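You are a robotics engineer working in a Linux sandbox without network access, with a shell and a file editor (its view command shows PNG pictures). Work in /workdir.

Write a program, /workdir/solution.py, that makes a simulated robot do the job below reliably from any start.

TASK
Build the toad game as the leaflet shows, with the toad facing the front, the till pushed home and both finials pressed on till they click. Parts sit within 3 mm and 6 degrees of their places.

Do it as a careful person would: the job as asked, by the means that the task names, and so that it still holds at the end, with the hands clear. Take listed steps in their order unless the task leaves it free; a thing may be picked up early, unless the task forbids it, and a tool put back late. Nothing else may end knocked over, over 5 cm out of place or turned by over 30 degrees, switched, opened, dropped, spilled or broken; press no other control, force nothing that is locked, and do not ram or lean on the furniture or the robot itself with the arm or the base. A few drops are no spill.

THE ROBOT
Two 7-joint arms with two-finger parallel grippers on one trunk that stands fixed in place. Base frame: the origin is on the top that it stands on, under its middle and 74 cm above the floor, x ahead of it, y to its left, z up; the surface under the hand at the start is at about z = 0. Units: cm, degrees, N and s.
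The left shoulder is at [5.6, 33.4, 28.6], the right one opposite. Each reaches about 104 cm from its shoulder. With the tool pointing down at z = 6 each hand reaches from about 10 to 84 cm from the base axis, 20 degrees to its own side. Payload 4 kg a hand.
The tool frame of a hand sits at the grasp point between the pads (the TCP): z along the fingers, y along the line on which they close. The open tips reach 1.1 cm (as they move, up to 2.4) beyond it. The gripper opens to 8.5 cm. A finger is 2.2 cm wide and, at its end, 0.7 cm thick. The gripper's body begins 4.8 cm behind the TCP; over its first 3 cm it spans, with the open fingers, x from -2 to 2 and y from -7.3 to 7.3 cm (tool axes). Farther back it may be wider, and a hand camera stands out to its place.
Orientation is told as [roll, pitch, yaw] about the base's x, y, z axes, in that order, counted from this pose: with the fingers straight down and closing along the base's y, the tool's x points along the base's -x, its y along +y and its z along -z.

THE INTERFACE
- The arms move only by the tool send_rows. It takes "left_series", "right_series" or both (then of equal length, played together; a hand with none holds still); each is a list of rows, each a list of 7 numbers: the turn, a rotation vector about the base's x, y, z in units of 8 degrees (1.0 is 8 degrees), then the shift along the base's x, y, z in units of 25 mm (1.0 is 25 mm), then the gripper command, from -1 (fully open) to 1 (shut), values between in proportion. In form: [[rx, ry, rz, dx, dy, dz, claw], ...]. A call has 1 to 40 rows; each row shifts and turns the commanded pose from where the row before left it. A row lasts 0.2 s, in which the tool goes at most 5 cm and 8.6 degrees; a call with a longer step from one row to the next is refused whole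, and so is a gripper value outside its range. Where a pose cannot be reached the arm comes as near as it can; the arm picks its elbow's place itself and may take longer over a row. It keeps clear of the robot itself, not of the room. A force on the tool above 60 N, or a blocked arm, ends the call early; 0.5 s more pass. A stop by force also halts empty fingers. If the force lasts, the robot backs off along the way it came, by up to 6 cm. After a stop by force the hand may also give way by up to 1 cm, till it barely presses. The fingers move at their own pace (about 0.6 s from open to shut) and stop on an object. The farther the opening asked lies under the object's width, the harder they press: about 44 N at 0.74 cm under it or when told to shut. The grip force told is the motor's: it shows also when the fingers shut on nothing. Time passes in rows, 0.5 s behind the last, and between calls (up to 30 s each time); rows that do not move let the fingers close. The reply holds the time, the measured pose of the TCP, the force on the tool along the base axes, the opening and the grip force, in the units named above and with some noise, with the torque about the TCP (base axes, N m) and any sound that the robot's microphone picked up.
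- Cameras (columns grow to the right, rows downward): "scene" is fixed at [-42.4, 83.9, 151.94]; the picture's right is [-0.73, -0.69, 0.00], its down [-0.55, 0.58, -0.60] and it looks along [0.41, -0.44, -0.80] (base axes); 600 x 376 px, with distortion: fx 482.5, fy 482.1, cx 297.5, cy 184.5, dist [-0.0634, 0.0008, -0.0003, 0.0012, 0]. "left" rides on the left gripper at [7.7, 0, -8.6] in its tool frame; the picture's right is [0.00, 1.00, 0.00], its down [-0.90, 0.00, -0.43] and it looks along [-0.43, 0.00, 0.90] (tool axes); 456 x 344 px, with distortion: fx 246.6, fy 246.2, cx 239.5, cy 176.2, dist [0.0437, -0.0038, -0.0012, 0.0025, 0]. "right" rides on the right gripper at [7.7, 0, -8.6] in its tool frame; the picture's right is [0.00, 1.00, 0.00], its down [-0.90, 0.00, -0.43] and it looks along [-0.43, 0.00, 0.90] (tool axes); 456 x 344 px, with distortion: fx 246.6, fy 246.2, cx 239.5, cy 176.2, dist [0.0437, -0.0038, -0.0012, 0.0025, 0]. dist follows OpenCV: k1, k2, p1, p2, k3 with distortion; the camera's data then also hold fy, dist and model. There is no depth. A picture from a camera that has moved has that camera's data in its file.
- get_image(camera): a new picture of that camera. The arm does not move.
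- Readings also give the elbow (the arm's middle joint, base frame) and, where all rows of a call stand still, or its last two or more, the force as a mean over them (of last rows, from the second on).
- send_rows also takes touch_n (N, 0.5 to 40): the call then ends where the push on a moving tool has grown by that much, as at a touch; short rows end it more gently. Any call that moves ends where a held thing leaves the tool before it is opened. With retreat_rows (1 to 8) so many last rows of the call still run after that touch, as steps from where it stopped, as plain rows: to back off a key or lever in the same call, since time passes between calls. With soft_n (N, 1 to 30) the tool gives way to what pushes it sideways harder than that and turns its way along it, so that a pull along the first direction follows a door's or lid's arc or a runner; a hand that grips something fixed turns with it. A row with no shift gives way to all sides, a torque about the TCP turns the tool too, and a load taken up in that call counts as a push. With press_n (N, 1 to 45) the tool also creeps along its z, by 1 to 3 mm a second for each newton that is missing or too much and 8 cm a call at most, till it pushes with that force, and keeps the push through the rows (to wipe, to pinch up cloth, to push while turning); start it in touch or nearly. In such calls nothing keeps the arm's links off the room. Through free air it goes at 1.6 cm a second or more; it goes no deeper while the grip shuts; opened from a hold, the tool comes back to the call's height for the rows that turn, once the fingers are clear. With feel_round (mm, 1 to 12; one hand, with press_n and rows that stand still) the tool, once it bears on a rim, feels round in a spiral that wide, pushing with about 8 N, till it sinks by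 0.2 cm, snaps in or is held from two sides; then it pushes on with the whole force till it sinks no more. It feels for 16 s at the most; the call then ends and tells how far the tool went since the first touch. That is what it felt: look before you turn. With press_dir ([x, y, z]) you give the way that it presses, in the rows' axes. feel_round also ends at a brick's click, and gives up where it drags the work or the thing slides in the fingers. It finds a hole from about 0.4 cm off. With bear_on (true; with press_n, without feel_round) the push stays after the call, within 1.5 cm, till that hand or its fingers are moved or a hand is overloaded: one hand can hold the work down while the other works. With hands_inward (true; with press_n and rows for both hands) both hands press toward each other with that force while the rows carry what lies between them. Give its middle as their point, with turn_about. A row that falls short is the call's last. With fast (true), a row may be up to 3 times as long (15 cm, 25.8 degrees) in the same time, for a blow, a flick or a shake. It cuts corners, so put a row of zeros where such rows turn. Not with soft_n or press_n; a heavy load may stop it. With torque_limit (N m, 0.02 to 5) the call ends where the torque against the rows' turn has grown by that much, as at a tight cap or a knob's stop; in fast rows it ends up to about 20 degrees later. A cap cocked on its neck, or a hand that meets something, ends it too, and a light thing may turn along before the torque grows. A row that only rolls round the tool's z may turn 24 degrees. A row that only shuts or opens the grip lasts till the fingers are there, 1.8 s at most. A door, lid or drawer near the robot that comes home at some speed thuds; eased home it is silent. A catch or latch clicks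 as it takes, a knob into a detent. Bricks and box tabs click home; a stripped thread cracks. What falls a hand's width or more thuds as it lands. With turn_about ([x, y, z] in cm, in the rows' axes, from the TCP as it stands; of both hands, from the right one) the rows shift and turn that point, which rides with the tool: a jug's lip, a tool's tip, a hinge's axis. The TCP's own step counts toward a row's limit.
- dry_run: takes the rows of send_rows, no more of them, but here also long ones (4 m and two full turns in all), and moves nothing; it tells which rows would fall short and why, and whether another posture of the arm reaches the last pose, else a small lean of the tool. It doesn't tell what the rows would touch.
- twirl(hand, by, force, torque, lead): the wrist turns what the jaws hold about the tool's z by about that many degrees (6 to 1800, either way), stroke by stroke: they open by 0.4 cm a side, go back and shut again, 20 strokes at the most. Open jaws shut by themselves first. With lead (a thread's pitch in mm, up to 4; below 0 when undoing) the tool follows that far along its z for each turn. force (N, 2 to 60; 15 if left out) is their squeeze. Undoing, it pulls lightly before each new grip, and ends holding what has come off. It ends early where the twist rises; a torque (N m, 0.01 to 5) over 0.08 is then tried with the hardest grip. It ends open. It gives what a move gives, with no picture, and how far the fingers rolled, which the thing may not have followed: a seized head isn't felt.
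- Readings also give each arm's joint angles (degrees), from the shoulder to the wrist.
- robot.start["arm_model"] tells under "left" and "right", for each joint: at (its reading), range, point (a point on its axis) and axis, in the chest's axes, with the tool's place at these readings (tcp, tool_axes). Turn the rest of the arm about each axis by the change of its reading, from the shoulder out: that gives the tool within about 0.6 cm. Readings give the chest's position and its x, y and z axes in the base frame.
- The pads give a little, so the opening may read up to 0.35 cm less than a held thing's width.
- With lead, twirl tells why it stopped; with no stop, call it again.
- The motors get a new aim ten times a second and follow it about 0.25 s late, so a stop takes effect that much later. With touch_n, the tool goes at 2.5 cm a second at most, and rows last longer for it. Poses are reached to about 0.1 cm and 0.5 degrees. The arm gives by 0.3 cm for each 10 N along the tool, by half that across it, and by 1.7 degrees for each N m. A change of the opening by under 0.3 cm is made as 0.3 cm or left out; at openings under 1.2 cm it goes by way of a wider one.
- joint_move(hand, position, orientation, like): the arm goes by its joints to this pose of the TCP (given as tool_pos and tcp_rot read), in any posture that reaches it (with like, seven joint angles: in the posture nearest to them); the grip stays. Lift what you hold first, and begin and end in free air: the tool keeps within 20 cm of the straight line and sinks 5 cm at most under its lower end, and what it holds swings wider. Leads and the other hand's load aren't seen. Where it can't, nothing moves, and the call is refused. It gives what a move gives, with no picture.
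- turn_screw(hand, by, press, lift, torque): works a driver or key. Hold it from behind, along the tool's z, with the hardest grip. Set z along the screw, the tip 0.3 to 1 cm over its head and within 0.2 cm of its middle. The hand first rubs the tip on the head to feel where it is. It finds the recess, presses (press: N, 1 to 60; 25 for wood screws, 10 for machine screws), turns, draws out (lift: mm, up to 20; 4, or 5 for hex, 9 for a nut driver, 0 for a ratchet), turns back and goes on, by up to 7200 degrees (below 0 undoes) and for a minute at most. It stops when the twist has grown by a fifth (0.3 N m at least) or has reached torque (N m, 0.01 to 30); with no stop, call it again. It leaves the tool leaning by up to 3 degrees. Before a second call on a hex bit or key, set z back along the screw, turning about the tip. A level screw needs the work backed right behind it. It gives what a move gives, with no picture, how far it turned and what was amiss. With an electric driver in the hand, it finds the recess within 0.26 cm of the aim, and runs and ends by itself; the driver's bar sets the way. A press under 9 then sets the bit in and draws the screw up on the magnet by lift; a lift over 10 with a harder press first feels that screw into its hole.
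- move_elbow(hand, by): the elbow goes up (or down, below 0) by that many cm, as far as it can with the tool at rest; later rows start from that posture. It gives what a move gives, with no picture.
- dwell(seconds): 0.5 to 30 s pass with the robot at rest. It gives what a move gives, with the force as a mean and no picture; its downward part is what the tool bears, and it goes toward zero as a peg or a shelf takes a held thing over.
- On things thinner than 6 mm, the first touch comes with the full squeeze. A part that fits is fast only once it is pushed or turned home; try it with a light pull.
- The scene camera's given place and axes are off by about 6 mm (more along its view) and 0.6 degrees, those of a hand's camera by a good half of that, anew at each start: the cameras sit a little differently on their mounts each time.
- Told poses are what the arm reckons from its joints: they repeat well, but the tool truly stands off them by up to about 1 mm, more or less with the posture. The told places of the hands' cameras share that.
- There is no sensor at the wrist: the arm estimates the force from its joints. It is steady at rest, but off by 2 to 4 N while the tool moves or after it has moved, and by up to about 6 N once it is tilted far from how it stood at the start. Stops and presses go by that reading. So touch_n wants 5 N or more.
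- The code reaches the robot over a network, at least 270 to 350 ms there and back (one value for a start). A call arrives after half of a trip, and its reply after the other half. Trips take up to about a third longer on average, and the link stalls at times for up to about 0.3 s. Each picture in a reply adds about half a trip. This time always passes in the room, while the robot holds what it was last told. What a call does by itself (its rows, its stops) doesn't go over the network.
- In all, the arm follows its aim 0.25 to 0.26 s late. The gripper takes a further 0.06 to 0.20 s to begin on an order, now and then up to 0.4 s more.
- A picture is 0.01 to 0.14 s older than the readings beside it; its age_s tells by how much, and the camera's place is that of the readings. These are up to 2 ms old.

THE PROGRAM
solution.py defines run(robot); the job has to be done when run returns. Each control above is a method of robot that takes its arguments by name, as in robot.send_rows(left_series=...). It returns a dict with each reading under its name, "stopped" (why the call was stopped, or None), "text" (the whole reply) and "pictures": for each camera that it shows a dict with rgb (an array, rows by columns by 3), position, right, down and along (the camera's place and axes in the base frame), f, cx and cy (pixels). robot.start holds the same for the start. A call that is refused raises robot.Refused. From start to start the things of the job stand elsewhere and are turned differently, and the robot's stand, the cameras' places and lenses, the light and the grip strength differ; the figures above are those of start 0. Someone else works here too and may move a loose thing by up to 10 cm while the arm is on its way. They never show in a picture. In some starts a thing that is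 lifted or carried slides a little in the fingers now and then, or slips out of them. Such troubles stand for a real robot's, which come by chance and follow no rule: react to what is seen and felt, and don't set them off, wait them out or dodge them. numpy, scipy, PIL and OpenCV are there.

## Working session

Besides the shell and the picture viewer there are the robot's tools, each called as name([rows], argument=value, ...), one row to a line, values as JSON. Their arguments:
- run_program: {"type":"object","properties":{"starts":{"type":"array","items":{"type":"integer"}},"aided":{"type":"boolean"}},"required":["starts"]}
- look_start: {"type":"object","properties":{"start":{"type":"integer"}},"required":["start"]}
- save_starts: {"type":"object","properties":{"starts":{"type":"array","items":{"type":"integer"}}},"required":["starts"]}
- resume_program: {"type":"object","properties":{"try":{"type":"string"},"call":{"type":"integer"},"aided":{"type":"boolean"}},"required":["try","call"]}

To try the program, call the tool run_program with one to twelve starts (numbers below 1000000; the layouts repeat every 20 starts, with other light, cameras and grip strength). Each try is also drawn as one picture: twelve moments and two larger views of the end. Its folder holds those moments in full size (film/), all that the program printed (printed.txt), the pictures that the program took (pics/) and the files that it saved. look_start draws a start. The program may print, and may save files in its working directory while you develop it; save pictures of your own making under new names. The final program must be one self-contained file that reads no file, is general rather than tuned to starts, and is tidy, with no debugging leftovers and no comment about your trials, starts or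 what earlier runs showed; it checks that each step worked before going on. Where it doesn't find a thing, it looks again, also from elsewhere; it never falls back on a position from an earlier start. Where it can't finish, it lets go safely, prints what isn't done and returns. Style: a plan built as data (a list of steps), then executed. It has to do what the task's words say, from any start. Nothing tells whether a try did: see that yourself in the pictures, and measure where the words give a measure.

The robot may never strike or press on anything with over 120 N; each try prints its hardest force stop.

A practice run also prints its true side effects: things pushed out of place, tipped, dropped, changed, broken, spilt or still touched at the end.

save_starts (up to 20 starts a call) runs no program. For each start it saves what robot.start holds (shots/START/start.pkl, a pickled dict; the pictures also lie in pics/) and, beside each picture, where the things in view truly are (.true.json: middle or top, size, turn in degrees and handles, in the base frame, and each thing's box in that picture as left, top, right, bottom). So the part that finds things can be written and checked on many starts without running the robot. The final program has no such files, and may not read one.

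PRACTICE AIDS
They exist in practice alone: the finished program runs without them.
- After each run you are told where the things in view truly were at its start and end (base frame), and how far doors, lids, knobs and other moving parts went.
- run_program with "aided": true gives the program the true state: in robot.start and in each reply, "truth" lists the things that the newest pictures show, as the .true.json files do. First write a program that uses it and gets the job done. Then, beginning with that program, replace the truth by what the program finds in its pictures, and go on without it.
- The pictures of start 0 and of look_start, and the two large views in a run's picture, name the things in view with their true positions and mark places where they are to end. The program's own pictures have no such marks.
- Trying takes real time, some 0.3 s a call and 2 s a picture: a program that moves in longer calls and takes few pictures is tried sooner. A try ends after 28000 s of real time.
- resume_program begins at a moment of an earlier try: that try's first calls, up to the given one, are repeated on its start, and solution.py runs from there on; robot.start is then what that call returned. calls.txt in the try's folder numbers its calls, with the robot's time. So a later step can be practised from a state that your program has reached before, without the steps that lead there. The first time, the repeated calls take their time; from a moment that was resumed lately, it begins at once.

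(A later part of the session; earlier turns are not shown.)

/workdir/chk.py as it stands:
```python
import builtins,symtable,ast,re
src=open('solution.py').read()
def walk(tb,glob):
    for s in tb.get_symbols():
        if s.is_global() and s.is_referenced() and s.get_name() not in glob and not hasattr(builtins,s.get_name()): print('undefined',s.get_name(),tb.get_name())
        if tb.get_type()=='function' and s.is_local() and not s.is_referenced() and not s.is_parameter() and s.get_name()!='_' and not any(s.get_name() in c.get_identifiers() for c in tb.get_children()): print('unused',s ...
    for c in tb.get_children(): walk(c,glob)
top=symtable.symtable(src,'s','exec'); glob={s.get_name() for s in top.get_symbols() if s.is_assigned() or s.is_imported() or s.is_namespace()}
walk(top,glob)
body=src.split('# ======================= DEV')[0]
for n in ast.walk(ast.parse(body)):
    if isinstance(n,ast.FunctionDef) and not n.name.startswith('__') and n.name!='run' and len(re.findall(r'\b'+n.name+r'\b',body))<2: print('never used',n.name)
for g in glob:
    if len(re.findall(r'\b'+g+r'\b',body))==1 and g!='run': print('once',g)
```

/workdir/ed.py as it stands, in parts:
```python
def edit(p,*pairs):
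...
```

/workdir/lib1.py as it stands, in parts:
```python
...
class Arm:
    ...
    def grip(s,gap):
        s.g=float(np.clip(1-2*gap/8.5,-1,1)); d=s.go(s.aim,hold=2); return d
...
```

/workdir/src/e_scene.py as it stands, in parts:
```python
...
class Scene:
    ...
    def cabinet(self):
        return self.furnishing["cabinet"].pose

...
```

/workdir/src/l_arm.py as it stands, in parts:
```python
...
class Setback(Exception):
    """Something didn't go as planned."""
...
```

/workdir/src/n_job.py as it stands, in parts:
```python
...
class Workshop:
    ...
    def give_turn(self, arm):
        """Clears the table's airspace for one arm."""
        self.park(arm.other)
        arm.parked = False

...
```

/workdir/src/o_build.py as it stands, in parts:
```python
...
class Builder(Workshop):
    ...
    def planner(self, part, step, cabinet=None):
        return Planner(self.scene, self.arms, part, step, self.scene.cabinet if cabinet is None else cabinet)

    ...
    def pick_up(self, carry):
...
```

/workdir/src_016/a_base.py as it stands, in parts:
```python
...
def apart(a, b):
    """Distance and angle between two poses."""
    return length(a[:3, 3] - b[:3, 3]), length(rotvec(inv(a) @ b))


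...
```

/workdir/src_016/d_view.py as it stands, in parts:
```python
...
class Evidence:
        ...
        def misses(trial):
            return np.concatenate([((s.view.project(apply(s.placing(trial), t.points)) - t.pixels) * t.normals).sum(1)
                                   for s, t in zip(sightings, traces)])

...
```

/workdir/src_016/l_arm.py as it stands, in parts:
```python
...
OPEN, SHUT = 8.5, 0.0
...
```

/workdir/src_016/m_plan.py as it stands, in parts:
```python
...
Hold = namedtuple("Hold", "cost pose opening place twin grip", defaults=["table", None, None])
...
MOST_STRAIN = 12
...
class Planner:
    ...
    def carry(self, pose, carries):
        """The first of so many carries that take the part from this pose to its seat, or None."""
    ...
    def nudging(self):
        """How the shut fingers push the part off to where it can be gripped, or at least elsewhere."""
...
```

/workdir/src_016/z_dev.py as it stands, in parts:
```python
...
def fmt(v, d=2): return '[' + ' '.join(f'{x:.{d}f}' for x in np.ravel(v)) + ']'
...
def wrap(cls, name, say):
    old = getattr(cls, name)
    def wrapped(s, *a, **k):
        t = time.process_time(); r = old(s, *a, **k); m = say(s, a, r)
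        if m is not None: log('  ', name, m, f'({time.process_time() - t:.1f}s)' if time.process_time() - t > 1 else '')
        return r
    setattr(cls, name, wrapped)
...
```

```bash
cd /workdir && cat src/o_build.py
```

```text
MOST_TRIES = 14


class Builder(Workshop):
    """Carries out the steps of a plan."""

    def __init__(self, robot, plan):
        super().__init__(robot)
        self.plan, self.doubted = plan, set()
        self.actions = {"set in": self.set_in, "slide down": self.slide_down, "slide in": self.slide_in,
                        "press down": partial(self.press, forces=[12]), "click on": partial(self.press, forces=[25, 45]),
                        "push home": self.push_home}

    def planner(self, part, step, cabinet=None):
        return Planner(self.scene, self.arms, part, step, self.scene.cabinet if cabinet is None else cabinet)

    @property
    def holder(self):
        return next((arm for arm in self.arms if arm.part), None)

    def undone(self):
        return [step for step in self.plan if step.name not in self.scene.fitted or not self.scene.fitted[step.name].fast]

    def build(self):
        """Works through the plan. It is done when a last look shows every part in its seat."""
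        tries = Counter()
        while max(tries.values(), default=0) < MOST_TRIES:
            step = next(iter(self.undone()), None)
            name = step.name if step else "last look"
            try:
                if any(thing.lost for thing in [*self.scene.loose, self.scene.furnishing["cabinet"]]):
                    self.regain()
                    continue
                if step:
                    self.advance(step)
                else:
                    self.review()
                    if not self.undone():
                        return
            except (Setback, self.robot.Refused) as setback:
                print(f"{name}: {setback}")
            tries[name] += 1

    def advance(self, step):
        """Brings a step on by one carry, or makes its part fast once it is in."""
        if step.name in self.scene.fitted:
            self.actions[step.finish](step)
            self.scene.fitted[step.name].fast = True
        elif arm := self.holder or self.fetch(step):
            try:
                self.deliver(arm, step)
            except Askew as setback:
                print(f"{step.name}: {setback}")
                self.set_aside(self.holder)

    def withdraw(self):
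        """Lets go of what is still held and takes the hands clear."""
        if self.holder:
            with suppress(Setback, self.robot.Refused):
                self.set_aside(self.holder)
        for arm in self.arms * 2:
            with suppress(Setback, self.robot.Refused):
                self.park(arm)

    # Checking the work

    def regain(self):
        """Finds again what has been moved or has fallen. A fall may have hit the game, or ended in a seat."""
        scene, cabinet = self.scene, self.scene.furnishing["cabinet"]
        if cabinet.lost:
            self.find_cabinet()
        if scene.fitted and any(part.lost and length(part.middle[:2] - cabinet.middle[:2]) < 14 + part.shape.radius
                                and part.middle[2] > DECK for part in scene.loose):
            self.review()
        places = [part.middle for part in scene.loose if part.lost]
        scene.loose = [part for part in scene.loose if not part.lost]
        self.search(places)
        for step, part in itertools.product(self.plan, list(scene.loose)):
            seated = any(np.all(np.less(apart(part.pose @ twin, cabinet.pose @ step.seat), (0.25, 6)))
                         for twin in part.kind.twins)
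            if seated and part.kind is step.kind and step.name not in {*scene.fitted, *self.doubted}:
                scene.seat_part(step.name, part, step.seat, not step.finish)
                self.doubted.add(step.name)

    def review(self):
        """Looks the game over from both sides of its front."""
        scene, cabinet = self.scene, self.scene.furnishing["cabinet"]
        views = self.views_round(self.looker(cabinet.middle), cabinet.middle, 28,
                                 heading(cabinet.pose[:3, 1]) + np.array([-45, 45]))
        self.inspect(views)
        offsets = scene.offsets(views)
        for step in filter(lambda step: step.name in offsets, self.plan):
            if step.insert == "slide in":
                scene.fitted[step.name].fast = offsets[step.name][1] > -0.2
            elif step.insert == "set in" and length(offsets[step.name]) > 0.5:
                scene.unseat(step.name)

    def inspect(self, views):
        """Strikes from the fitted parts those that the views don't show in their seats."""
        for view in views:
            self.track_cabinet(view)
        for name, part in list(self.scene.fitted.items()):
            if self.scene.gone(part, views):
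                self.scene.unseat(name)

    # Taking and leaving parts

    def fetch(self, step):
        """Picks up a part for a step and gives the arm that holds it; or prepares for that and gives None."""
        parts = [part for part in self.scene.loose if part.kind is step.kind]
        on_game = [part for part in parts if self.scene.ground(part.middle) == DECK]
        planners = [self.planner(part, step) for part in on_game or parts]
        if not planners:
            return self.search()
        if not planners[0].can_seat():
            return self.make_room(planners[0].part, step)
        for carries in 1, 2, 3:
            if carry := cheapest(planner.carry(planner.part.pose, carries) for planner in planners):
                self.pick_up(carry)
                return carry.arm
        return self.nudge(planners[0])

    def pick_up(self, carry):
        arm, part, grip, opening = carry.arm, carry.part, carry.grip, carry.source.opening
        part.pose = carry.source.pose
        tool = part.pose @ grip.tool
        out, obstacles = way_out(tool), self.scene.bodies()
        back = next((back for back in (8, 10, 12, 15) if room([shift(back * out) @ tool], OPEN, obstacles) > 0.4), 18)
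        self.give_turn(arm)
        arm.opening = OPEN
        self.transit(arm, shift(back * out) @ tool)
        self.scene.misses.append(tool)
        self.confirm(part, arm.look())
        tool = part.pose @ grip.tool
        tips = apply(tool, gripper_shapes(round(opening, 1))[0].corners)
        above = min(np.max(apply(part.pose, part.shape.corners) @ out) - np.min(tips @ out) + 0.6, 8)
        arm.set_fingers(opening)
        arm.close_in(shift(above * out) @ tool)
        arm.feel(tool, 0.5, TOUCH + 1)
        if arm.at(tool, 0.25):
            arm.set_fingers(SHUT)
        closed = arm.tool
        if arm.fits(grip):
            arm.glide(shift(2.5 * out) @ arm.sent, 0.7)
            if arm.gap > EMPTY and not arm.fits(grip):
                arm.feel(closed)
        if not arm.fits(grip):
            part.lost = True
            arm.set_fingers(opening)
            arm.move(8 * out)
            raise Setback(f"the fingers didn't get hold of the {part.kind.name}")
        self.scene.misses.pop()
        arm.part, arm.grip = part, grip._replace(tool=grip.tool @ shift(apply(inv(tool), closed[:3, 3]) * (1, 0, 1)))
        arm.move(5 * Z, 1.5)

    def confirm(self, part, view):
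        """Measures a part from close by, and makes sure that it and its neighbours haven't been moved."""
        before = part.middle
        for other in self.scene.loose:
            other.lost = length(other.middle - before) < 16 and self.scene.gone(other, [view])
        support = self.scene.refine(part, [view])
        moved = length(part.middle - before) > 0.6
        part.lost |= support < (0.45 if moved else 0.2)
        if moved or any(other.lost for other in self.scene.loose):
            raise Setback("a part isn't where it was seen")

    def deliver(self, arm, step):
        """Takes the part in a hand to its seat, or to where it can be taken anew."""
        part = arm.part
        if "red" in part.kind.colours and not arm.grip.rough:
            self.track_part(arm, arm.look())
        planner = self.planner(part, step)
        target = next(filter(None, (planner.onward(arm, arm.grip, carries) for carries in (1, 2, 3))), None)
        if not target:
            raise Askew(f"the {part.kind.name} can't be brought on as it is held")
        if target.place != "seat":
            return (self.set_down if target.place == "table" else self.hand_over)(arm, target)
        seat = inv(self.scene.cabinet) @ target.pose
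        self.give_turn(arm)
        with self.scene.attempt(target.pose @ arm.grip.tool):
            self.actions[step.insert](arm, step, seat)
        self.scene.seat_part(step.name, part, seat, not step.finish)
        self.release(arm, target.opening)
        if step.insert == "slide in":
            arm.move(-2 * self.scene.cabinet[:3, 1], 0.8)
        arm.move(3 * Z, 0.8)
        arm.go(raised(arm.sent, OVER_GAME))
        arm.set_fingers(OPEN)
        self.inspect([arm.look()])

    def release(self, arm, opening):
        arm.part = None
        arm.set_fingers(opening)

    def set_aside(self, arm):
        target = self.planner(arm.part, None).riddance(arm, arm.grip)
        if not target:
            raise Setback("there is no place to set the part down")
        self.set_down(arm, target)

    def set_down(self, arm, target):
        part, tool = arm.part, target.pose @ arm.grip.tool
        self.give_turn(arm)
        self.transit(arm, shift(0, 0, 2 + part.shape.radius) @ tool)
        arm.feel(shift(0, 0, -0.8) @ tool, 0.5)
        part.lost = True
        self.release(arm, target.opening)
        arm.move(7 * way_out(tool), 1.5)
        self.explore(part.middle)
        self.search([part.middle])

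    def hand_over(self, giver, target):
        """Holds a part out, and lets go of it once the other hand has it."""
        def aside(arm, tool):
            return shift(0, 14 * arm.outward, 0) @ tool @ shift(0, 0, -8)

        part, taker = giver.part, giver.other
        self.give_turn(giver)
        self.transit(giver, target.pose @ giver.grip.tool)
        part.pose = part.pose @ target.twin
        taker.opening, taker.parked = OPEN, False
        self.transit(taker, aside(taker, part.pose @ target.grip.tool))
        taker.go(part.pose @ target.grip.tool @ shift(0, 0, -8), 2)
        seen, _ = settle(part, [taker.look()], (0.3, 0.3, 0.3, 3, 3, 3), hands([giver.tool], giver.gap))
        tool = seen @ target.grip.tool
        taker.set_fingers(target.opening)
        taker.feel(tool, 0.5, TOUCH + 3)
        if taker.at(tool, 0.4):
            taker.set_fingers(SHUT)
        if taker.fits(target.grip):
            self.release(giver, giver.gap + 1.6)
            taker.part, taker.grip = part, target.grip
        idle = giver if taker.part else taker
        idle.set_fingers(max(idle.opening, target.opening))
        clear = aside(idle, idle.sent)
        idle.go(idle.sent @ shift(0, 0, -8), 1.5)
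        idle.go(clear)
        self.park(idle)
        if idle is taker:
            raise Askew(f"the {part.kind.name} couldn't be handed over")

    # Bringing parts into their seats

    def aim(self, arm, seat, offset):
        """The tool's pose that puts the part in its seat, but for an offset in the cabinet's frame."""
        return self.scene.cabinet @ shift(offset) @ seat @ arm.grip.tool

    def sight(self, arm, follow=True):
        view = arm.look()
        self.track_cabinet(view)
        if not arm.fits(arm.grip):
            raise Askew(f"the {arm.part.kind.name} has shifted in the fingers")
        if follow and "red" in arm.part.kind.colours:
            self.track_part(arm, view)

    def short_by(self, arm, seat, back=Z):
        """How far each corner of the part in the hand still is from its seat, along a direction of the cabinet."""
        part = inv(self.scene.cabinet) @ arm.tool @ inv(arm.grip.tool)
        return (apply(part, arm.part.shape.corners) - apply(seat, arm.part.shape.corners)) @ back

    def set_in(self, arm, step, seat):
        """Lowers a small part into its socket or onto its pin. A touch on the rim tells how deep it then has to go."""
        gate = step.gates[0][2]
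        self.transit(arm, self.aim(arm, seat, max(gate + 2, 18.5 - seat[2, 3]) * Z))
        for side in 1, -1, 1:
            self.sight(arm)
            beside = side * np.array(step.beside)
            arm.go(self.aim(arm, seat, beside + (gate + 1.6) * Z))
            arm.feel(self.aim(arm, seat, beside + (gate - 0.7) * Z))
            slid = self.short_by(arm, seat).mean() - gate
            if -0.4 < slid < 1.4:
                arm.grip = arm.grip._replace(tool=arm.grip.tool @ shift(slid * arm.tool[2, :3]))
                arm.move(GAP * Z)
                self.sight(arm)
                arm.close_in(self.aim(arm, seat, (gate + GAP) * Z))
                arm.feel(self.aim(arm, seat, -0.4 * Z))
                if self.short_by(arm, seat).mean() > 0.28:
                    arm.press(10, feel_round=2)
                    arm.feel(shift(0, 0, -gate - 1) @ arm.sent)
                if self.short_by(arm, seat).mean() < 0.28:
                    return
            arm.move(2.5 * Z, 1)
        raise Askew(f"the {step.name} won't go in")

    def slide_down(self, arm, step, seat):
        """Threads a wall's ends into their grooves and slides it down to the deck."""
        leaning = seat @ turn(Y, 1 - len(step.gates))       # a side wall's top keeps off the tall groove's bottom
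        self.transit(arm, self.aim(arm, leaning, step.gates[0] + 3.5 * Z))
        self.sight(arm)
        for gate in step.gates:
            if not any(self.thread(arm, leaning, gate, width) for width in (0.12, 0.18, 0.18, 0.25)):
                raise Askew(f"the {step.name} won't enter its grooves")
        for _ in range(4):
            arm.feel(self.aim(arm, seat, -0.8 * Z), 0.5, TOUCH + 2)
            left = self.short_by(arm, seat).mean()
            if left < 2.2:
                return
            arm.glide(self.aim(arm, seat, (left + 0.5) * Z), 0.4, touch_n=2 * TOUCH)
            self.sight(arm)
        raise Askew(f"the {step.name} sticks in its grooves")

    def thread(self, arm, seat, gate, width):
        """Wriggles a wall's foot down into the mouths of its grooves; backs out if it won't enter."""
        arm.feel(self.aim(arm, seat, gate + 1.1 * Z), 0.5)
        self.sight(arm)
        arm.go(self.aim(arm, seat, gate + 0.4 * Z))
        angles, heights = np.linspace(0, 10 * np.pi, 40), np.linspace(0.3, -0.8, 40)
        wriggles = [shift(width * np.sin(a), width * np.cos(a), 0) @ turn(Z, 3.5 * width * np.sin(1.4 * a)) for a in angles]
        arm.play([self.aim(arm, seat @ wriggle, gate + height * Z) for wriggle, height in zip(wriggles, heights)],
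                 touch_n=TOUCH + 3)
        arm.feel(self.aim(arm, seat, gate - 1.6 * Z))
        self.sight(arm, follow=gate[2] > 5)     # lower down, the posts hide the wall's end
        depth = gate[2] - self.short_by(arm, seat)
        if depth.min() < 0.8:
            arm.move((depth.max() + 1.1) * Z, 0.7)
        return depth.min() >= 0.8

    def slide_in(self, arm, step, seat):
        """Lines the till up before its opening and slides it nearly home."""
        for rise in 0, 0, -0.25, 0.25:
            gate = step.gates[0] + rise * Z
            self.transit(arm, self.aim(arm, seat, gate - GAP * Y + 14 * Z))
            self.sight(arm)
            arm.go(self.aim(arm, seat, gate - GAP * Y + 2 * Z))
            self.track_part(arm, arm.look())
            try:
                if self.enter(arm, seat, gate):
                    arm.feel(self.aim(arm, seat, (0, -AJAR, 0.1)), 0.4, TOUCH + 5)
                    with suppress(Setback):
                        self.track_cabinet(arm.look())
                    if self.short_by(arm, seat, -Y).mean() < 2.5:
                        return
            finally:
                if arm.part and self.short_by(arm, seat, -Y).mean() >= 2.5:
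                    arm.glide(self.aim(arm, seat, gate - GAP * Y), 0.5)
        raise Askew("the till won't go in")

    def enter(self, arm, seat, gate):
        """Leads one corner of the till into the opening, lays it against the side and swings the other in."""
        cocked = seat @ about((5, 6, 0), turn(Z, 4))
        for pose, offset, guarded in ((cocked, (-0.3, -GAP, 0), True), (cocked, (-0.3, 0.45, 0), True),
                                      (cocked, (0.17, 0.45, 0), False), (seat, (0.15, 0.45, 0), True),
                                      (seat, (0.03, 1.6, 0), True)):
            goal = self.aim(arm, pose, gate + offset)
            arm.feel(goal, 0.25) if guarded else arm.glide(goal, 0.15)
            if not arm.at(goal, 0.3, 1.5):
                return False
        self.sight(arm)
        return self.short_by(arm, seat, -Y).mean() < -gate[1] - 1

    def bring_fingertips(self, poses, lift):
        """Takes the handier arm's shut fingers to above the easiest of some poses; gives that arm and pose."""
        obstacles = self.scene.bodies()
        arm, pose = min(itertools.product(self.arms, poses), key=lambda pair: (
            pair[0].strain(pair[1]) + 2 * pair[0].parked + apart(pair[0].tool, pair[1])[1] / 90
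            - 20 * room([shift(0, 0, 0.3) @ pair[1]], SHUT, obstacles, 0.2)))
        self.give_turn(arm)
        arm.opening = SHUT
        self.transit(arm, shift(0, 0, lift) @ pose)
        return arm, pose

    def press(self, step, forces):
        """Presses on a part with the shut fingers, harder till it clicks. A touch then tells whether it is down."""
        top = crown(*self.scene.fitted[step.name]) + fingertip(SHUT) * Z
        arm, pressing = self.bring_fingertips([shift(top) @ turn(Z, yaw) @ DOWN for yaw in range(0, 360, 30)], 3)
        arm.set_fingers(SHUT)

        def height():
            arm.feel(shift(0, 0, -0.7) @ pressing)
            return (arm.tool - pressing)[2, 3]

        found = height()
        for force in forces if found > -0.4 else []:
            heard = arm.press(force, 6)
            found = height()
            if "snap" in heard or "click" in heard:
                break
        arm.glide(shift(0, 0, 1.5) @ arm.sent, 1)
        arm.go(raised(arm.sent, OVER_GAME))
        if abs(found) > 0.3:
            self.scene.unseat(step.name)
            self.doubted.add(step.name)
            raise Setback("it doesn't sit at the height of its seat")

    def push_home(self, step):
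        """Pushes on the till's knob with the shut fingers, a little past where it is home."""
        till = self.scene.fitted[step.name].pose
        inward = till[:3, 1]
        arm, start = self.bring_fingertips([till @ shift(0, -6.3, 0.8 + fingertip(SHUT)) @ turn(Z, yaw) @ DOWN
                                            for yaw in (-90, 90)], 10)
        arm.go(start, 0.5, touch_n=TOUCH + 3)
        arm.glide(shift(2.9 * inward) @ start, 0.25, touch_n=30)
        arm.move(-1.5 * inward, 0.8)
        arm.go(raised(arm.sent, OVER_GAME))

    # Making room

    def nudge(self, planner):
        """Pushes a part that can't be gripped where it lies a little way off."""
        push = planner.nudging()
        if not push:
            raise Setback("the part can't be reached")
        self.give_turn(push.arm)
        push.arm.opening, planner.part.lost = SHUT, True
        self.transit(push.arm, shift(0, 0, 8) @ push.tool)
        push.arm.feel(push.tool, 0.5)
        push.arm.glide(shift(push.way) @ raised(push.tool, push.arm.tool[2, 3]), 0.25, touch_n=TOUCH + 3)
        push.arm.glide(shift(-0.15 * push.way) @ push.arm.sent)
        push.arm.move(8 * Z, 1.5)

    def make_room(self, till, step):
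        """Pushes the cabinet back a little, if something stands in the till's way."""
        scene = self.scene
        for distance in np.arange(1, 4.6, 0.5):
            planner = self.planner(till, step, scene.cabinet @ shift(0, distance, 0))
            if clearance([Body(CABINET, planner.cabinet)], planner.around, 1) > 0.3 and planner.can_seat():
                break
        else:
            raise Setback("there is no room at the seat")
        pushers = [(arm, scene.cabinet @ shift(0, -10.1, 4.7 + fingertip(OPEN)) @ turn(Z, yaw) @ DOWN)
                   for arm in self.arms for yaw in (-90, 90)]
        arm, tool = min(pushers, key=lambda pusher: pusher[0].strain(pusher[1]) + pusher[0].parked
                        - 10 * room([shift(-0.8 * scene.cabinet[:3, 1]) @ pusher[1]], OPEN, planner.around))
        inward = scene.cabinet[:3, 1]
        self.give_turn(arm)
        arm.opening = OPEN
        self.transit(arm, shift(10 * Z - 0.8 * inward) @ tool)
        self.track_cabinet(arm.look())
        arm.go(shift(-0.8 * inward) @ tool, 0.5, touch_n=TOUCH + 3)
        arm.glide(shift((distance + 0.2) * inward) @ tool, 0.3, touch_n=25)
        arm.move(-0.8 * inward)
        arm.move(10 * Z)
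        scene.furnishing["cabinet"].lost = True


def run(robot):
    builder = Builder(robot, PLAN)
    try:
        builder.survey()
        builder.build()
    except (Setback, robot.Refused) as setback:
        print(f"Giving up: {setback}")
    builder.withdraw()
    undone = [step.name for step in builder.undone()]
    print("Not done: " + ", ".join(undone) if undone else "The toad game is built.")
```

```bash
cd /workdir && cat ed.py && cat > /tmp/e1.py <<'EOF'
import sys; sys.path.insert(0,'/workdir')
from ed import edit
edit('a_base', ("from contextlib import suppress", "from contextlib import contextmanager, suppress"))
edit('e_scene', ("""        self.misses = []    # the tool's poses at which a grip has failed
""", """        self.misses = []

    @contextmanager
    def attempt(self, arm, tool):
        \"\"\"Keeps a hand's pose on record unless all goes well there, so that other ways are tried next.\"\"\"
        self.misses.append((arm, tool))
        yield
        self.misses.pop()
"""))
edit('m_plan', ("""                missed = sum(np.all(np.less(apart(tool, miss), (1, 20))) for miss in self.misses)
                return Hold(cost + 2 * abs(tool[2, 1]) + 2 * missed, pose, opening) if cost < MOST_STRAIN else None
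""", """                cost += sum(1 + (other is arm) for other, miss in self.misses if within(tool, miss, 1, 20))
                return Hold(cost + 2 * abs(tool[2, 1]), pose, opening) if cost < MOST_STRAIN else None
"""))
edit('a_base', ("""def blend(a, b, share):""", """def within(a, b, distance, angle):
    return bool(np.all(np.less(apart(a, b), (distance, angle))))


def blend(a, b, share):"""))
edit('l_arm', ("return np.all(np.less(apart(self.tool, pose), (distance, angle)))", "return within(self.tool, pose, distance, angle)"))
edit('o_build', ("""            seated = any(np.all(np.less(apart(part.pose @ twin, cabinet.pose @ step.seat), (0.25, 6)))
                         for twin in part.kind.twins)
""", """            seated = any(within(part.pose @ twin, cabinet.pose @ step.seat, 0.25, 6) for twin in part.kind.twins)
"""),
("""                self.pick_up(carry)
                return carry.arm
""", """                with self.scene.attempt(carry.arm, carry.source.pose @ carry.grip.tool):
                    self.pick_up(carry)
                return carry.arm
"""),
("""        self.scene.misses.append(tool)
""", ""),
("""        self.scene.misses.pop()
""", ""),
("with self.scene.attempt(target.pose @ arm.grip.tool):", "with self.scene.attempt(arm, target.pose @ arm.grip.tool):"),
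("""        push = planner.nudging()
        if not push:
            raise Setback("the part can't be reached")
        self.give_turn(push.arm)
        push.arm.opening, planner.part.lost = SHUT, True
""", """        push, planner.part.lost = planner.nudging(), True
        if not push:
            raise Setback("the part can't be reached")
        self.give_turn(push.arm)
        push.arm.opening = SHUT
"""))
edit('z_dev', ("wrap(Scene, 'offset', lambda s, a, r: f'{a[0].kind.name} {r:.2f}')", "wrap(Scene, 'offsets', lambda s, a, r: ' '.join(f'{k}{fmt(v)}' for k, v in r.items()))"))
EOF
python /tmp/e1.py && python build.py && python chk.py | grep -v unused; cat t45.py t62.py cases.py t5.py
```

```text
def edit(p,*pairs):
    p='/workdir/src/'+p+'.py'; s=open(p).read()
    for a,b in pairs:
        if isinstance(a,tuple):
            i=s.index(a[0]); j=s.index(a[1],i) if a[1] else len(s); s=s[:i]+b+s[j:]
        else:
            assert s.count(a)==1,(p,a,s.count(a)); s=s.replace(a,b)
    open(p,'w').write(s)
2277 lines
from t38 import *
from multiprocessing import Pool
def one(run):
    V=survey_views(run); sc=Scene(); sc.furnishing={'cabinet':V[-1].scene.furnishing['cabinet']}; tr=true_scene(int(run.split('start')[1])); t0=time.time()
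    for name in 'board','rack','leaflet': sc.find_furnishing(FURNISHING[name],V[:2])
    out=run+' '+' '.join(f'{k[:3]}{length(sc.furnishing[k].middle-t.middle):.1f}' if k in sc.furnishing else k+' NO' for k,t in tr.furnishing.items())
    sets=[([V[1],V[4],V[5]],'rack'),([V[0],V[8],V[9]],'board')] if not run.endswith('23') else [([V[0],V[6],V[7]],'board')]
    for views,tray in sets: sc.find_parts(views,sc.furnishing[tray].middle)
    for t in tr.loose:
        c=[p for p in sc.loose if p.kind is t.kind and length(p.middle-t.middle)<1.5]
        if not c: out+=f' MISSING {t.kind.name}'; continue
        p=c[0]; e=length(p.middle-t.middle); a=min(apart(p.pose@w,t.pose)[1] for w in t.kind.twins) if t.kind.name!='finial' else abs(slope(p.pose[:3,2])-slope(t.pose[:3,2]))
        if e>.35 or a>3: out+=f' {t.kind.name} {e:.2f}/{a:.0f}'
    return out+f' n={len(sc.loose)} {time.time()-t0:.0f}s'
if __name__=='__main__':
    for o in Pool(2).map(one,[r[5:] for r in sorted(glob.glob('runs/01[234]_*'))]): print(o)
from dev import *
C=[c for c in pickle.load(open('tmp/cases.pkl','rb')) if len(c[5])>2 and c[2][2]<2.5]
ims=[]
for run,name,c,tilt,yaw,ns in C:
    far=[n for n,r in ns if r>25][:2]; near=[n for n,r in ns if r<25][:1]
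    print(run,name,c,tilt)
    for group in far,near,far+near:
        if not group: continue
        V=[PV(run,n) for n in group]; sc=V[-1].scene; kind=KINDS[name]
        sc.loose=[p for p in sc.loose if length(p.middle[:2]-c[:2])>3]
        out=[]
        for pose in resting_poses(kind,V,solids_of(sc.bodies(),1),np.r_[c[:2],0]):
            p=Thing(kind,pose); m0=sc.agreement(p,V); s=sc.refine(p,V); m=sc.agreement(p,V)
            out.append(f"t{slope(p.pose[:3,2]):.0f} err {length(p.middle-c):.2f} score {m.score:.1f} share {m.share:.2f} sup {s:.2f}")
        print('    ',group,' | '.join(out))
    for n in far[:1]+near: ims.append(crop(PV(run,n),[],c,2.6,160))
sheet(ims,'tmp/a.png',8)
import pickle,glob,re,numpy as np
out=[]
for run in sorted(glob.glob('runs/01[4-9]_*')+glob.glob('runs/02*')):
    D=[pickle.load(open(f,'rb')) for f in sorted(glob.glob(run+'/v*.pkl'))]
    seen={}
    for n,d in enumerate(D,1):
        if d['held']: continue
        B=[t for dd in D[:12] for t in dd['truth'] if 'board' in t['name'] or 'cabinet' in t['name']]
        for t in d['truth']:
            if 'brass' in t['name'] and 'board' not in t['name'] and t['centre'][2]<4:
                c=np.array(t['centre'])
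                on=False
                for b in B:
                    a=np.radians(b['yaw']); q=np.array([[np.cos(a),np.sin(a)],[-np.sin(a),np.cos(a)]])@(c-b['centre'])[:2]
                    on|=bool(np.all(np.abs(q)<np.array(b['size'][:2])/2))
                if not on:
                    k=(t['name'][6:],tuple(np.round(c/1.0)),t['tilt']//30)
                    eye=np.array(d['picture']['position']); al=np.array(d['picture']['along']); r=c-eye
                    if r@al/np.linalg.norm(r)>0.93 and np.linalg.norm(r)<40: seen.setdefault(k,[t,[]])[1].append((n,round(float(np.linalg.norm(r)))))
    for k,(t,ns) in seen.items(): out.append((run[5:],k[0],t['centre'],t['tilt'],t['yaw'],ns)); print(out[-1])
pickle.dump(out,open('tmp/cases.pkl','wb'))
from dev import *
from multiprocessing import Pool
def arms_of(s):
    r=Fake(s); arms=[Arm(r,'right'),Arm(r,'left')]; arms[1].parked=True; arms[0].other,arms[1].other=arms[::-1]; return arms
def chain(sc,arms,step,out,quiet=False):
    for k in range(5):
        Ps=[Planner(sc,arms,p,step,sc.cabinet) for p in sc.loose if p.kind is step.kind]
        if not Ps[0].can_seat():
            for d in np.arange(1,4.6,.5):
                P=Planner(sc,arms,Ps[0].part,step,sc.cabinet@shift(0,d,0))
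                if clearance([Body(CABINET,P.cabinet)],P.around,1)>.3 and P.can_seat(): break
            else: out.append('NOROOM'); return
            sc.furnishing['cabinet'].pose=P.cabinet; out.append(f'SHIFT {d}'); continue
        for n in 1,2,3:
            if c:=cheapest(P.carry(P.part.pose,n) for P in Ps): break
        if not c: out.append(f'{step.name}:NONE'); return
        P=[P for P in Ps if P.part is c.part][0]
        h=P.onward(c.arm,c.grip,n); lean=lambda h:slope(-(h.pose@c.grip.tool)[:3,2]); seated=h.place=='seat'
        gi=[i for i,g in enumerate(step.kind.grips) if g is c.grip][0]
        if not quiet or c.cost>3.2 or not seated: out.append(f"{step.name.split()[-1][:3]}:{c.arm.side[0]}g{gi}w{c.grip.width} {c.cost:.1f}"+(f'/{lean(c.source):.0f}>{lean(h):.0f}' if lean(c.source)+lean(h)>1 else '')+(f' o{c.source.opening-c.grip.width:.1f}' if c.source.opening-c.grip.width<1.5 else '')+('' if seated else f' {h.place}@{h.pose[:3,3].round()}'))
        for a in arms: a.parked=a is not c.arm
        if seated or h.place=='hand': sc.loose.remove(c.part); sc.fitted[step.name]=Fitted(step.kind,step.seat,sc.furnishing['cabinet']); return True
        m=apply(h.pose,step.kind.shape.middle)
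        R=min((r[0] for r in step.kind.rests),key=lambda r:-r[2,:3]@h.pose[2,:3])
        c.part.pose=shift(*m[:2],0)@resting(step.kind.shape,align(h.pose[:3,:3]@R[2,:3],Z)@h.pose)
def one(s):
    sc=true_scene(s); arms=arms_of(s); out=[]; t0=time.time()
    for step in PLAN: chain(sc,arms,step,out,True)
    return f"{s} {time.time()-t0:.0f}s "+' | '.join(out)
if __name__=='__main__':
    for o in Pool(2).imap(one,eval(sys.argv[1])): print(o,flush=True)
```

```bash
cd /workdir && export OMP_NUM_THREADS=1 && cat t38.py | head -30; time python t45.py
```

```text
from dev import *
def survey_views(run,upto=10):
    V=[PV(run,n) for n in range(1,upto+1)]
    last={v.d['side']:v for v in V}
    for v in V:
        v.camera=last[v.d['side']].camera; v.develop()
    return V
if __name__=='__main__':
  ims=[]
  for run in sorted(glob.glob('runs/01[234]_*')):
    run=run[5:]; V=survey_views(run); sc=Scene(); sc.furnishing['cabinet']=V[-1].scene.furnishing['cabinet']; o=run
    for name in 'board','rack','leaflet':
        kind=FURNISHING[name]; ok=sc.find_furnishing(kind,V[:2]); 
        if ok: m=sc.agreement(sc.furnishing[name],V[:2]); o+=f' {name} {m.share:.2f}'
        else: o+=f' {name} NO'
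    print(o,[v.camera.cream.round(2) for v in V[:2]])
    if run[-2:] in('23','22','34'): ims+=[np.hstack([v.rgb[...,::-1],classes(v)]) for v in V[1:2]]
  sheet(ims,'tmp/a.png',1)
012_start0 cab0.2 lea0.6 boa0.2 rac0.5 n=10 21s
012_start1 cab0.2 lea0.2 boa0.1 rac0.4 n=10 16s
012_start4 cab0.1 boa0.1 lea0.5 rac0.1 n=10 18s
013_start0 cab0.2 lea0.9 boa0.2 rac0.5 n=10 17s
013_start17 cab0.1 boa0.4 lea0.5 rac0.2 n=10 20s
013_start4 cab0.1 boa0.1 lea0.5 rac0.2 n=10 11s
013_start6 cab0.1 lea0.5 boa0.1 rac0.1 n=10 18s
014_start21 cab0.0 lea0.5 boa0.1 rac0.1 n=10 17s
014_start22 cab0.2 lea0.4 boa0.1 rac0.3 n=10 17s
014_start23 cab0.2 lea1.0 boa0.3 rac0.5 MISSING back wall MISSING side wall MISSING side wall n=7 10s
014_start26 cab0.1 lea0.7 boa0.1 rac0.2 n=10 21s
014_start27 cab0.1 lea0.4 boa0.2 rac0.3 n=10 18s
014_start29 cab0.2 lea3.5 boa0.1 rac0.4 finial 0.20/7 n=10 18s
014_start30 cab0.2 lea1.7 boa0.3 rac0.2 n=10 17s
014_start32 cab0.1 lea0.6 boa0.3 n=10 21s
014_start34 cab0.1 lea0.3 n=10 17s
014_start36 cab0.1 rac0.1 lea0.5 boa0.2 n=10 16s
014_start38 cab0.1 lea0.6 rac0.8 boa0.1 n=10 16s
014_start39 cab0.1 lea0.6 boa0.2 rac0.1 n=10 21s
real	3m0.315s
user	5m34.658s
sys	0m0.594s
```

```bash
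cd /workdir && export OMP_NUM_THREADS=1 && cat t53.py t63.py; (python t5.py "range(20)" > tmp/t5.out 2>&1 &) ; python t63.py 016_start52 "range(108,112)" finial; grep -n "EXPLORED\|FOUND\|SAY" runs/016_start52/log.txt | head -20
```

```text
from dev import *
run=sys.argv[1]; ns=eval(sys.argv[2]); kind=KINDS[sys.argv[3]]
V=[PV(run,n) for n in ns]; sc=V[-1].scene
T=[t for t in V[-1].d['truth'] if kind.name in t['name'].replace('toad game','')]
at=np.array(eval(sys.argv[4])) if len(sys.argv)>4 else None
t=min(T,key=lambda t:length(np.array(t['centre'])[:2]-at[:2])); print(t['centre'],t['tilt'],t['yaw'])
sc.loose=[p for p in sc.loose if not (p.kind is kind and length(p.middle[:2]-at[:2])<12)]
spots=sc.spots(V,kind.colours[0],at); print([s[1].round(1) for s in spots])
G=[]
for spot in spots[:2]:
    for pose in resting_poses(kind,V,*spot):
        g=sc.guess(Thing(kind,pose),V); G.append(g); print('rest',g.part.middle.round(2),round(slope(g.part.pose[:3,2])),round(g.merit,2),round(g.support,2))
t0=time.time()
H=[sc.guess(Thing(kind,pose,False),V) for pose in tumbled_poses(kind,V,*spots[0])]
for g in H: print('tumb',g.part.middle.round(2),round(slope(g.part.pose[:3,2])),round(g.merit,2),round(g.support,2))
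print(time.time()-t0)
ims=[]
for L in G,H:
    if L: g=max(L,key=lambda g:g.merit); ims+=[crop(v,[Body(*g.part)],t['centre'],kind.shape.radius*1.6,320) for v in V]
sheet(ims,'tmp/a.png',len(V))
from dev import *
run=sys.argv[1]; V=[PV(run,n) for n in eval(sys.argv[2])]; sc=V[-1].scene; kinds=[KINDS[k] for k in sys.argv[3].split(',')]
at=np.mean([v.tool[:3,3] for v in V],0); G=[]
for spot in sc.spots(V,kinds[0].colours[0],at)[:5]:
    for kind in kinds:
        for pose in resting_poses(kind,V,*spot):
            p=Thing(kind,pose); s=sc.refine(p,V); m=sc.agreement(p,V); G.append((m.score*s,p))
            print(spot[1].round(1),kind.name,p.middle.round(1),f"t{slope(p.pose[:3,2]):.0f} score {m.score:.1f} share {m.share:.2f} seen {m.seen:.1f} sup {s:.2f} clear {clearance([p],sc.bodies(),1):.2f}")
if G:
    p=max(G,key=lambda g:g[0])[1]; ims=[crop(v,[Body(*p)],p.middle,6,320) for v in V]
    for v in V: v.rgb=np.uint8(255*np.dstack([v.chance['table'],v.chance['brass'],v.chance['wood']]))
    sheet(ims+[crop(v,[],p.middle,6,320) for v in V],'tmp/a.png',len(V))
[38.7  0.8  0. ] finial [39.3 -1.3  1.6] t0 score 4.6 share 0.26 seen 1.7 sup 0.28 clear 1.00
[38.7  0.8  0. ] finial [39.3 -1.5  1.1] t101 score 6.0 share 0.36 seen 1.6 sup 0.35 clear 1.00
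100:165#65 SAY mill: the mill slipped out of the fingers
111:183#73 EXPLORED views 16 19 2s
112:183#73 FOUND mill [39.5 -22.4 1.9] tilt 0 level true [([39.6, -22.4, 1.9], 45, -97.0)]
129:221#86 EXPLORED views 20 23 7s
130:221#86 FOUND mill [38.3 -22.3 1.9] tilt 0 level true [([38.3, -22.4, 2.1], 57, -96.0)]
163:268#110 SAY mill: the mill won't go in
524:789#380 EXPLORED views 69 72 5s
558:854#406 EXPLORED views 76 79 7s
559:854#406 FOUND finial [38.9 0.2 1.1] tilt 101 level true [([38.8, -0.3, 1.1], 101, 57.0)]
593:912#429 SAY left finial: a part isn't where it was seen
603:930#437 EXPLORED views 84 87 7s
613:956#445 EXPLORED views 88 91 7s
624:982#453 EXPLORED views 92 95 7s
635:1007#461 EXPLORED views 96 99 4s
647:1038#470 EXPLORED views 100 103 1s
659:1063#479 EXPLORED views 104 107 7s
675:1102#491 EXPLORED views 108 111 2s
676:1102#491 FOUND finial [24.1 1.0 8.1] tilt 101 level true [([38.8, -0.3, 1.1], 101, 57.0)]
677:1102#491 SAY left finial: the part can't be reached
678:1102#491 SAY left finial: the part can't be reached
```

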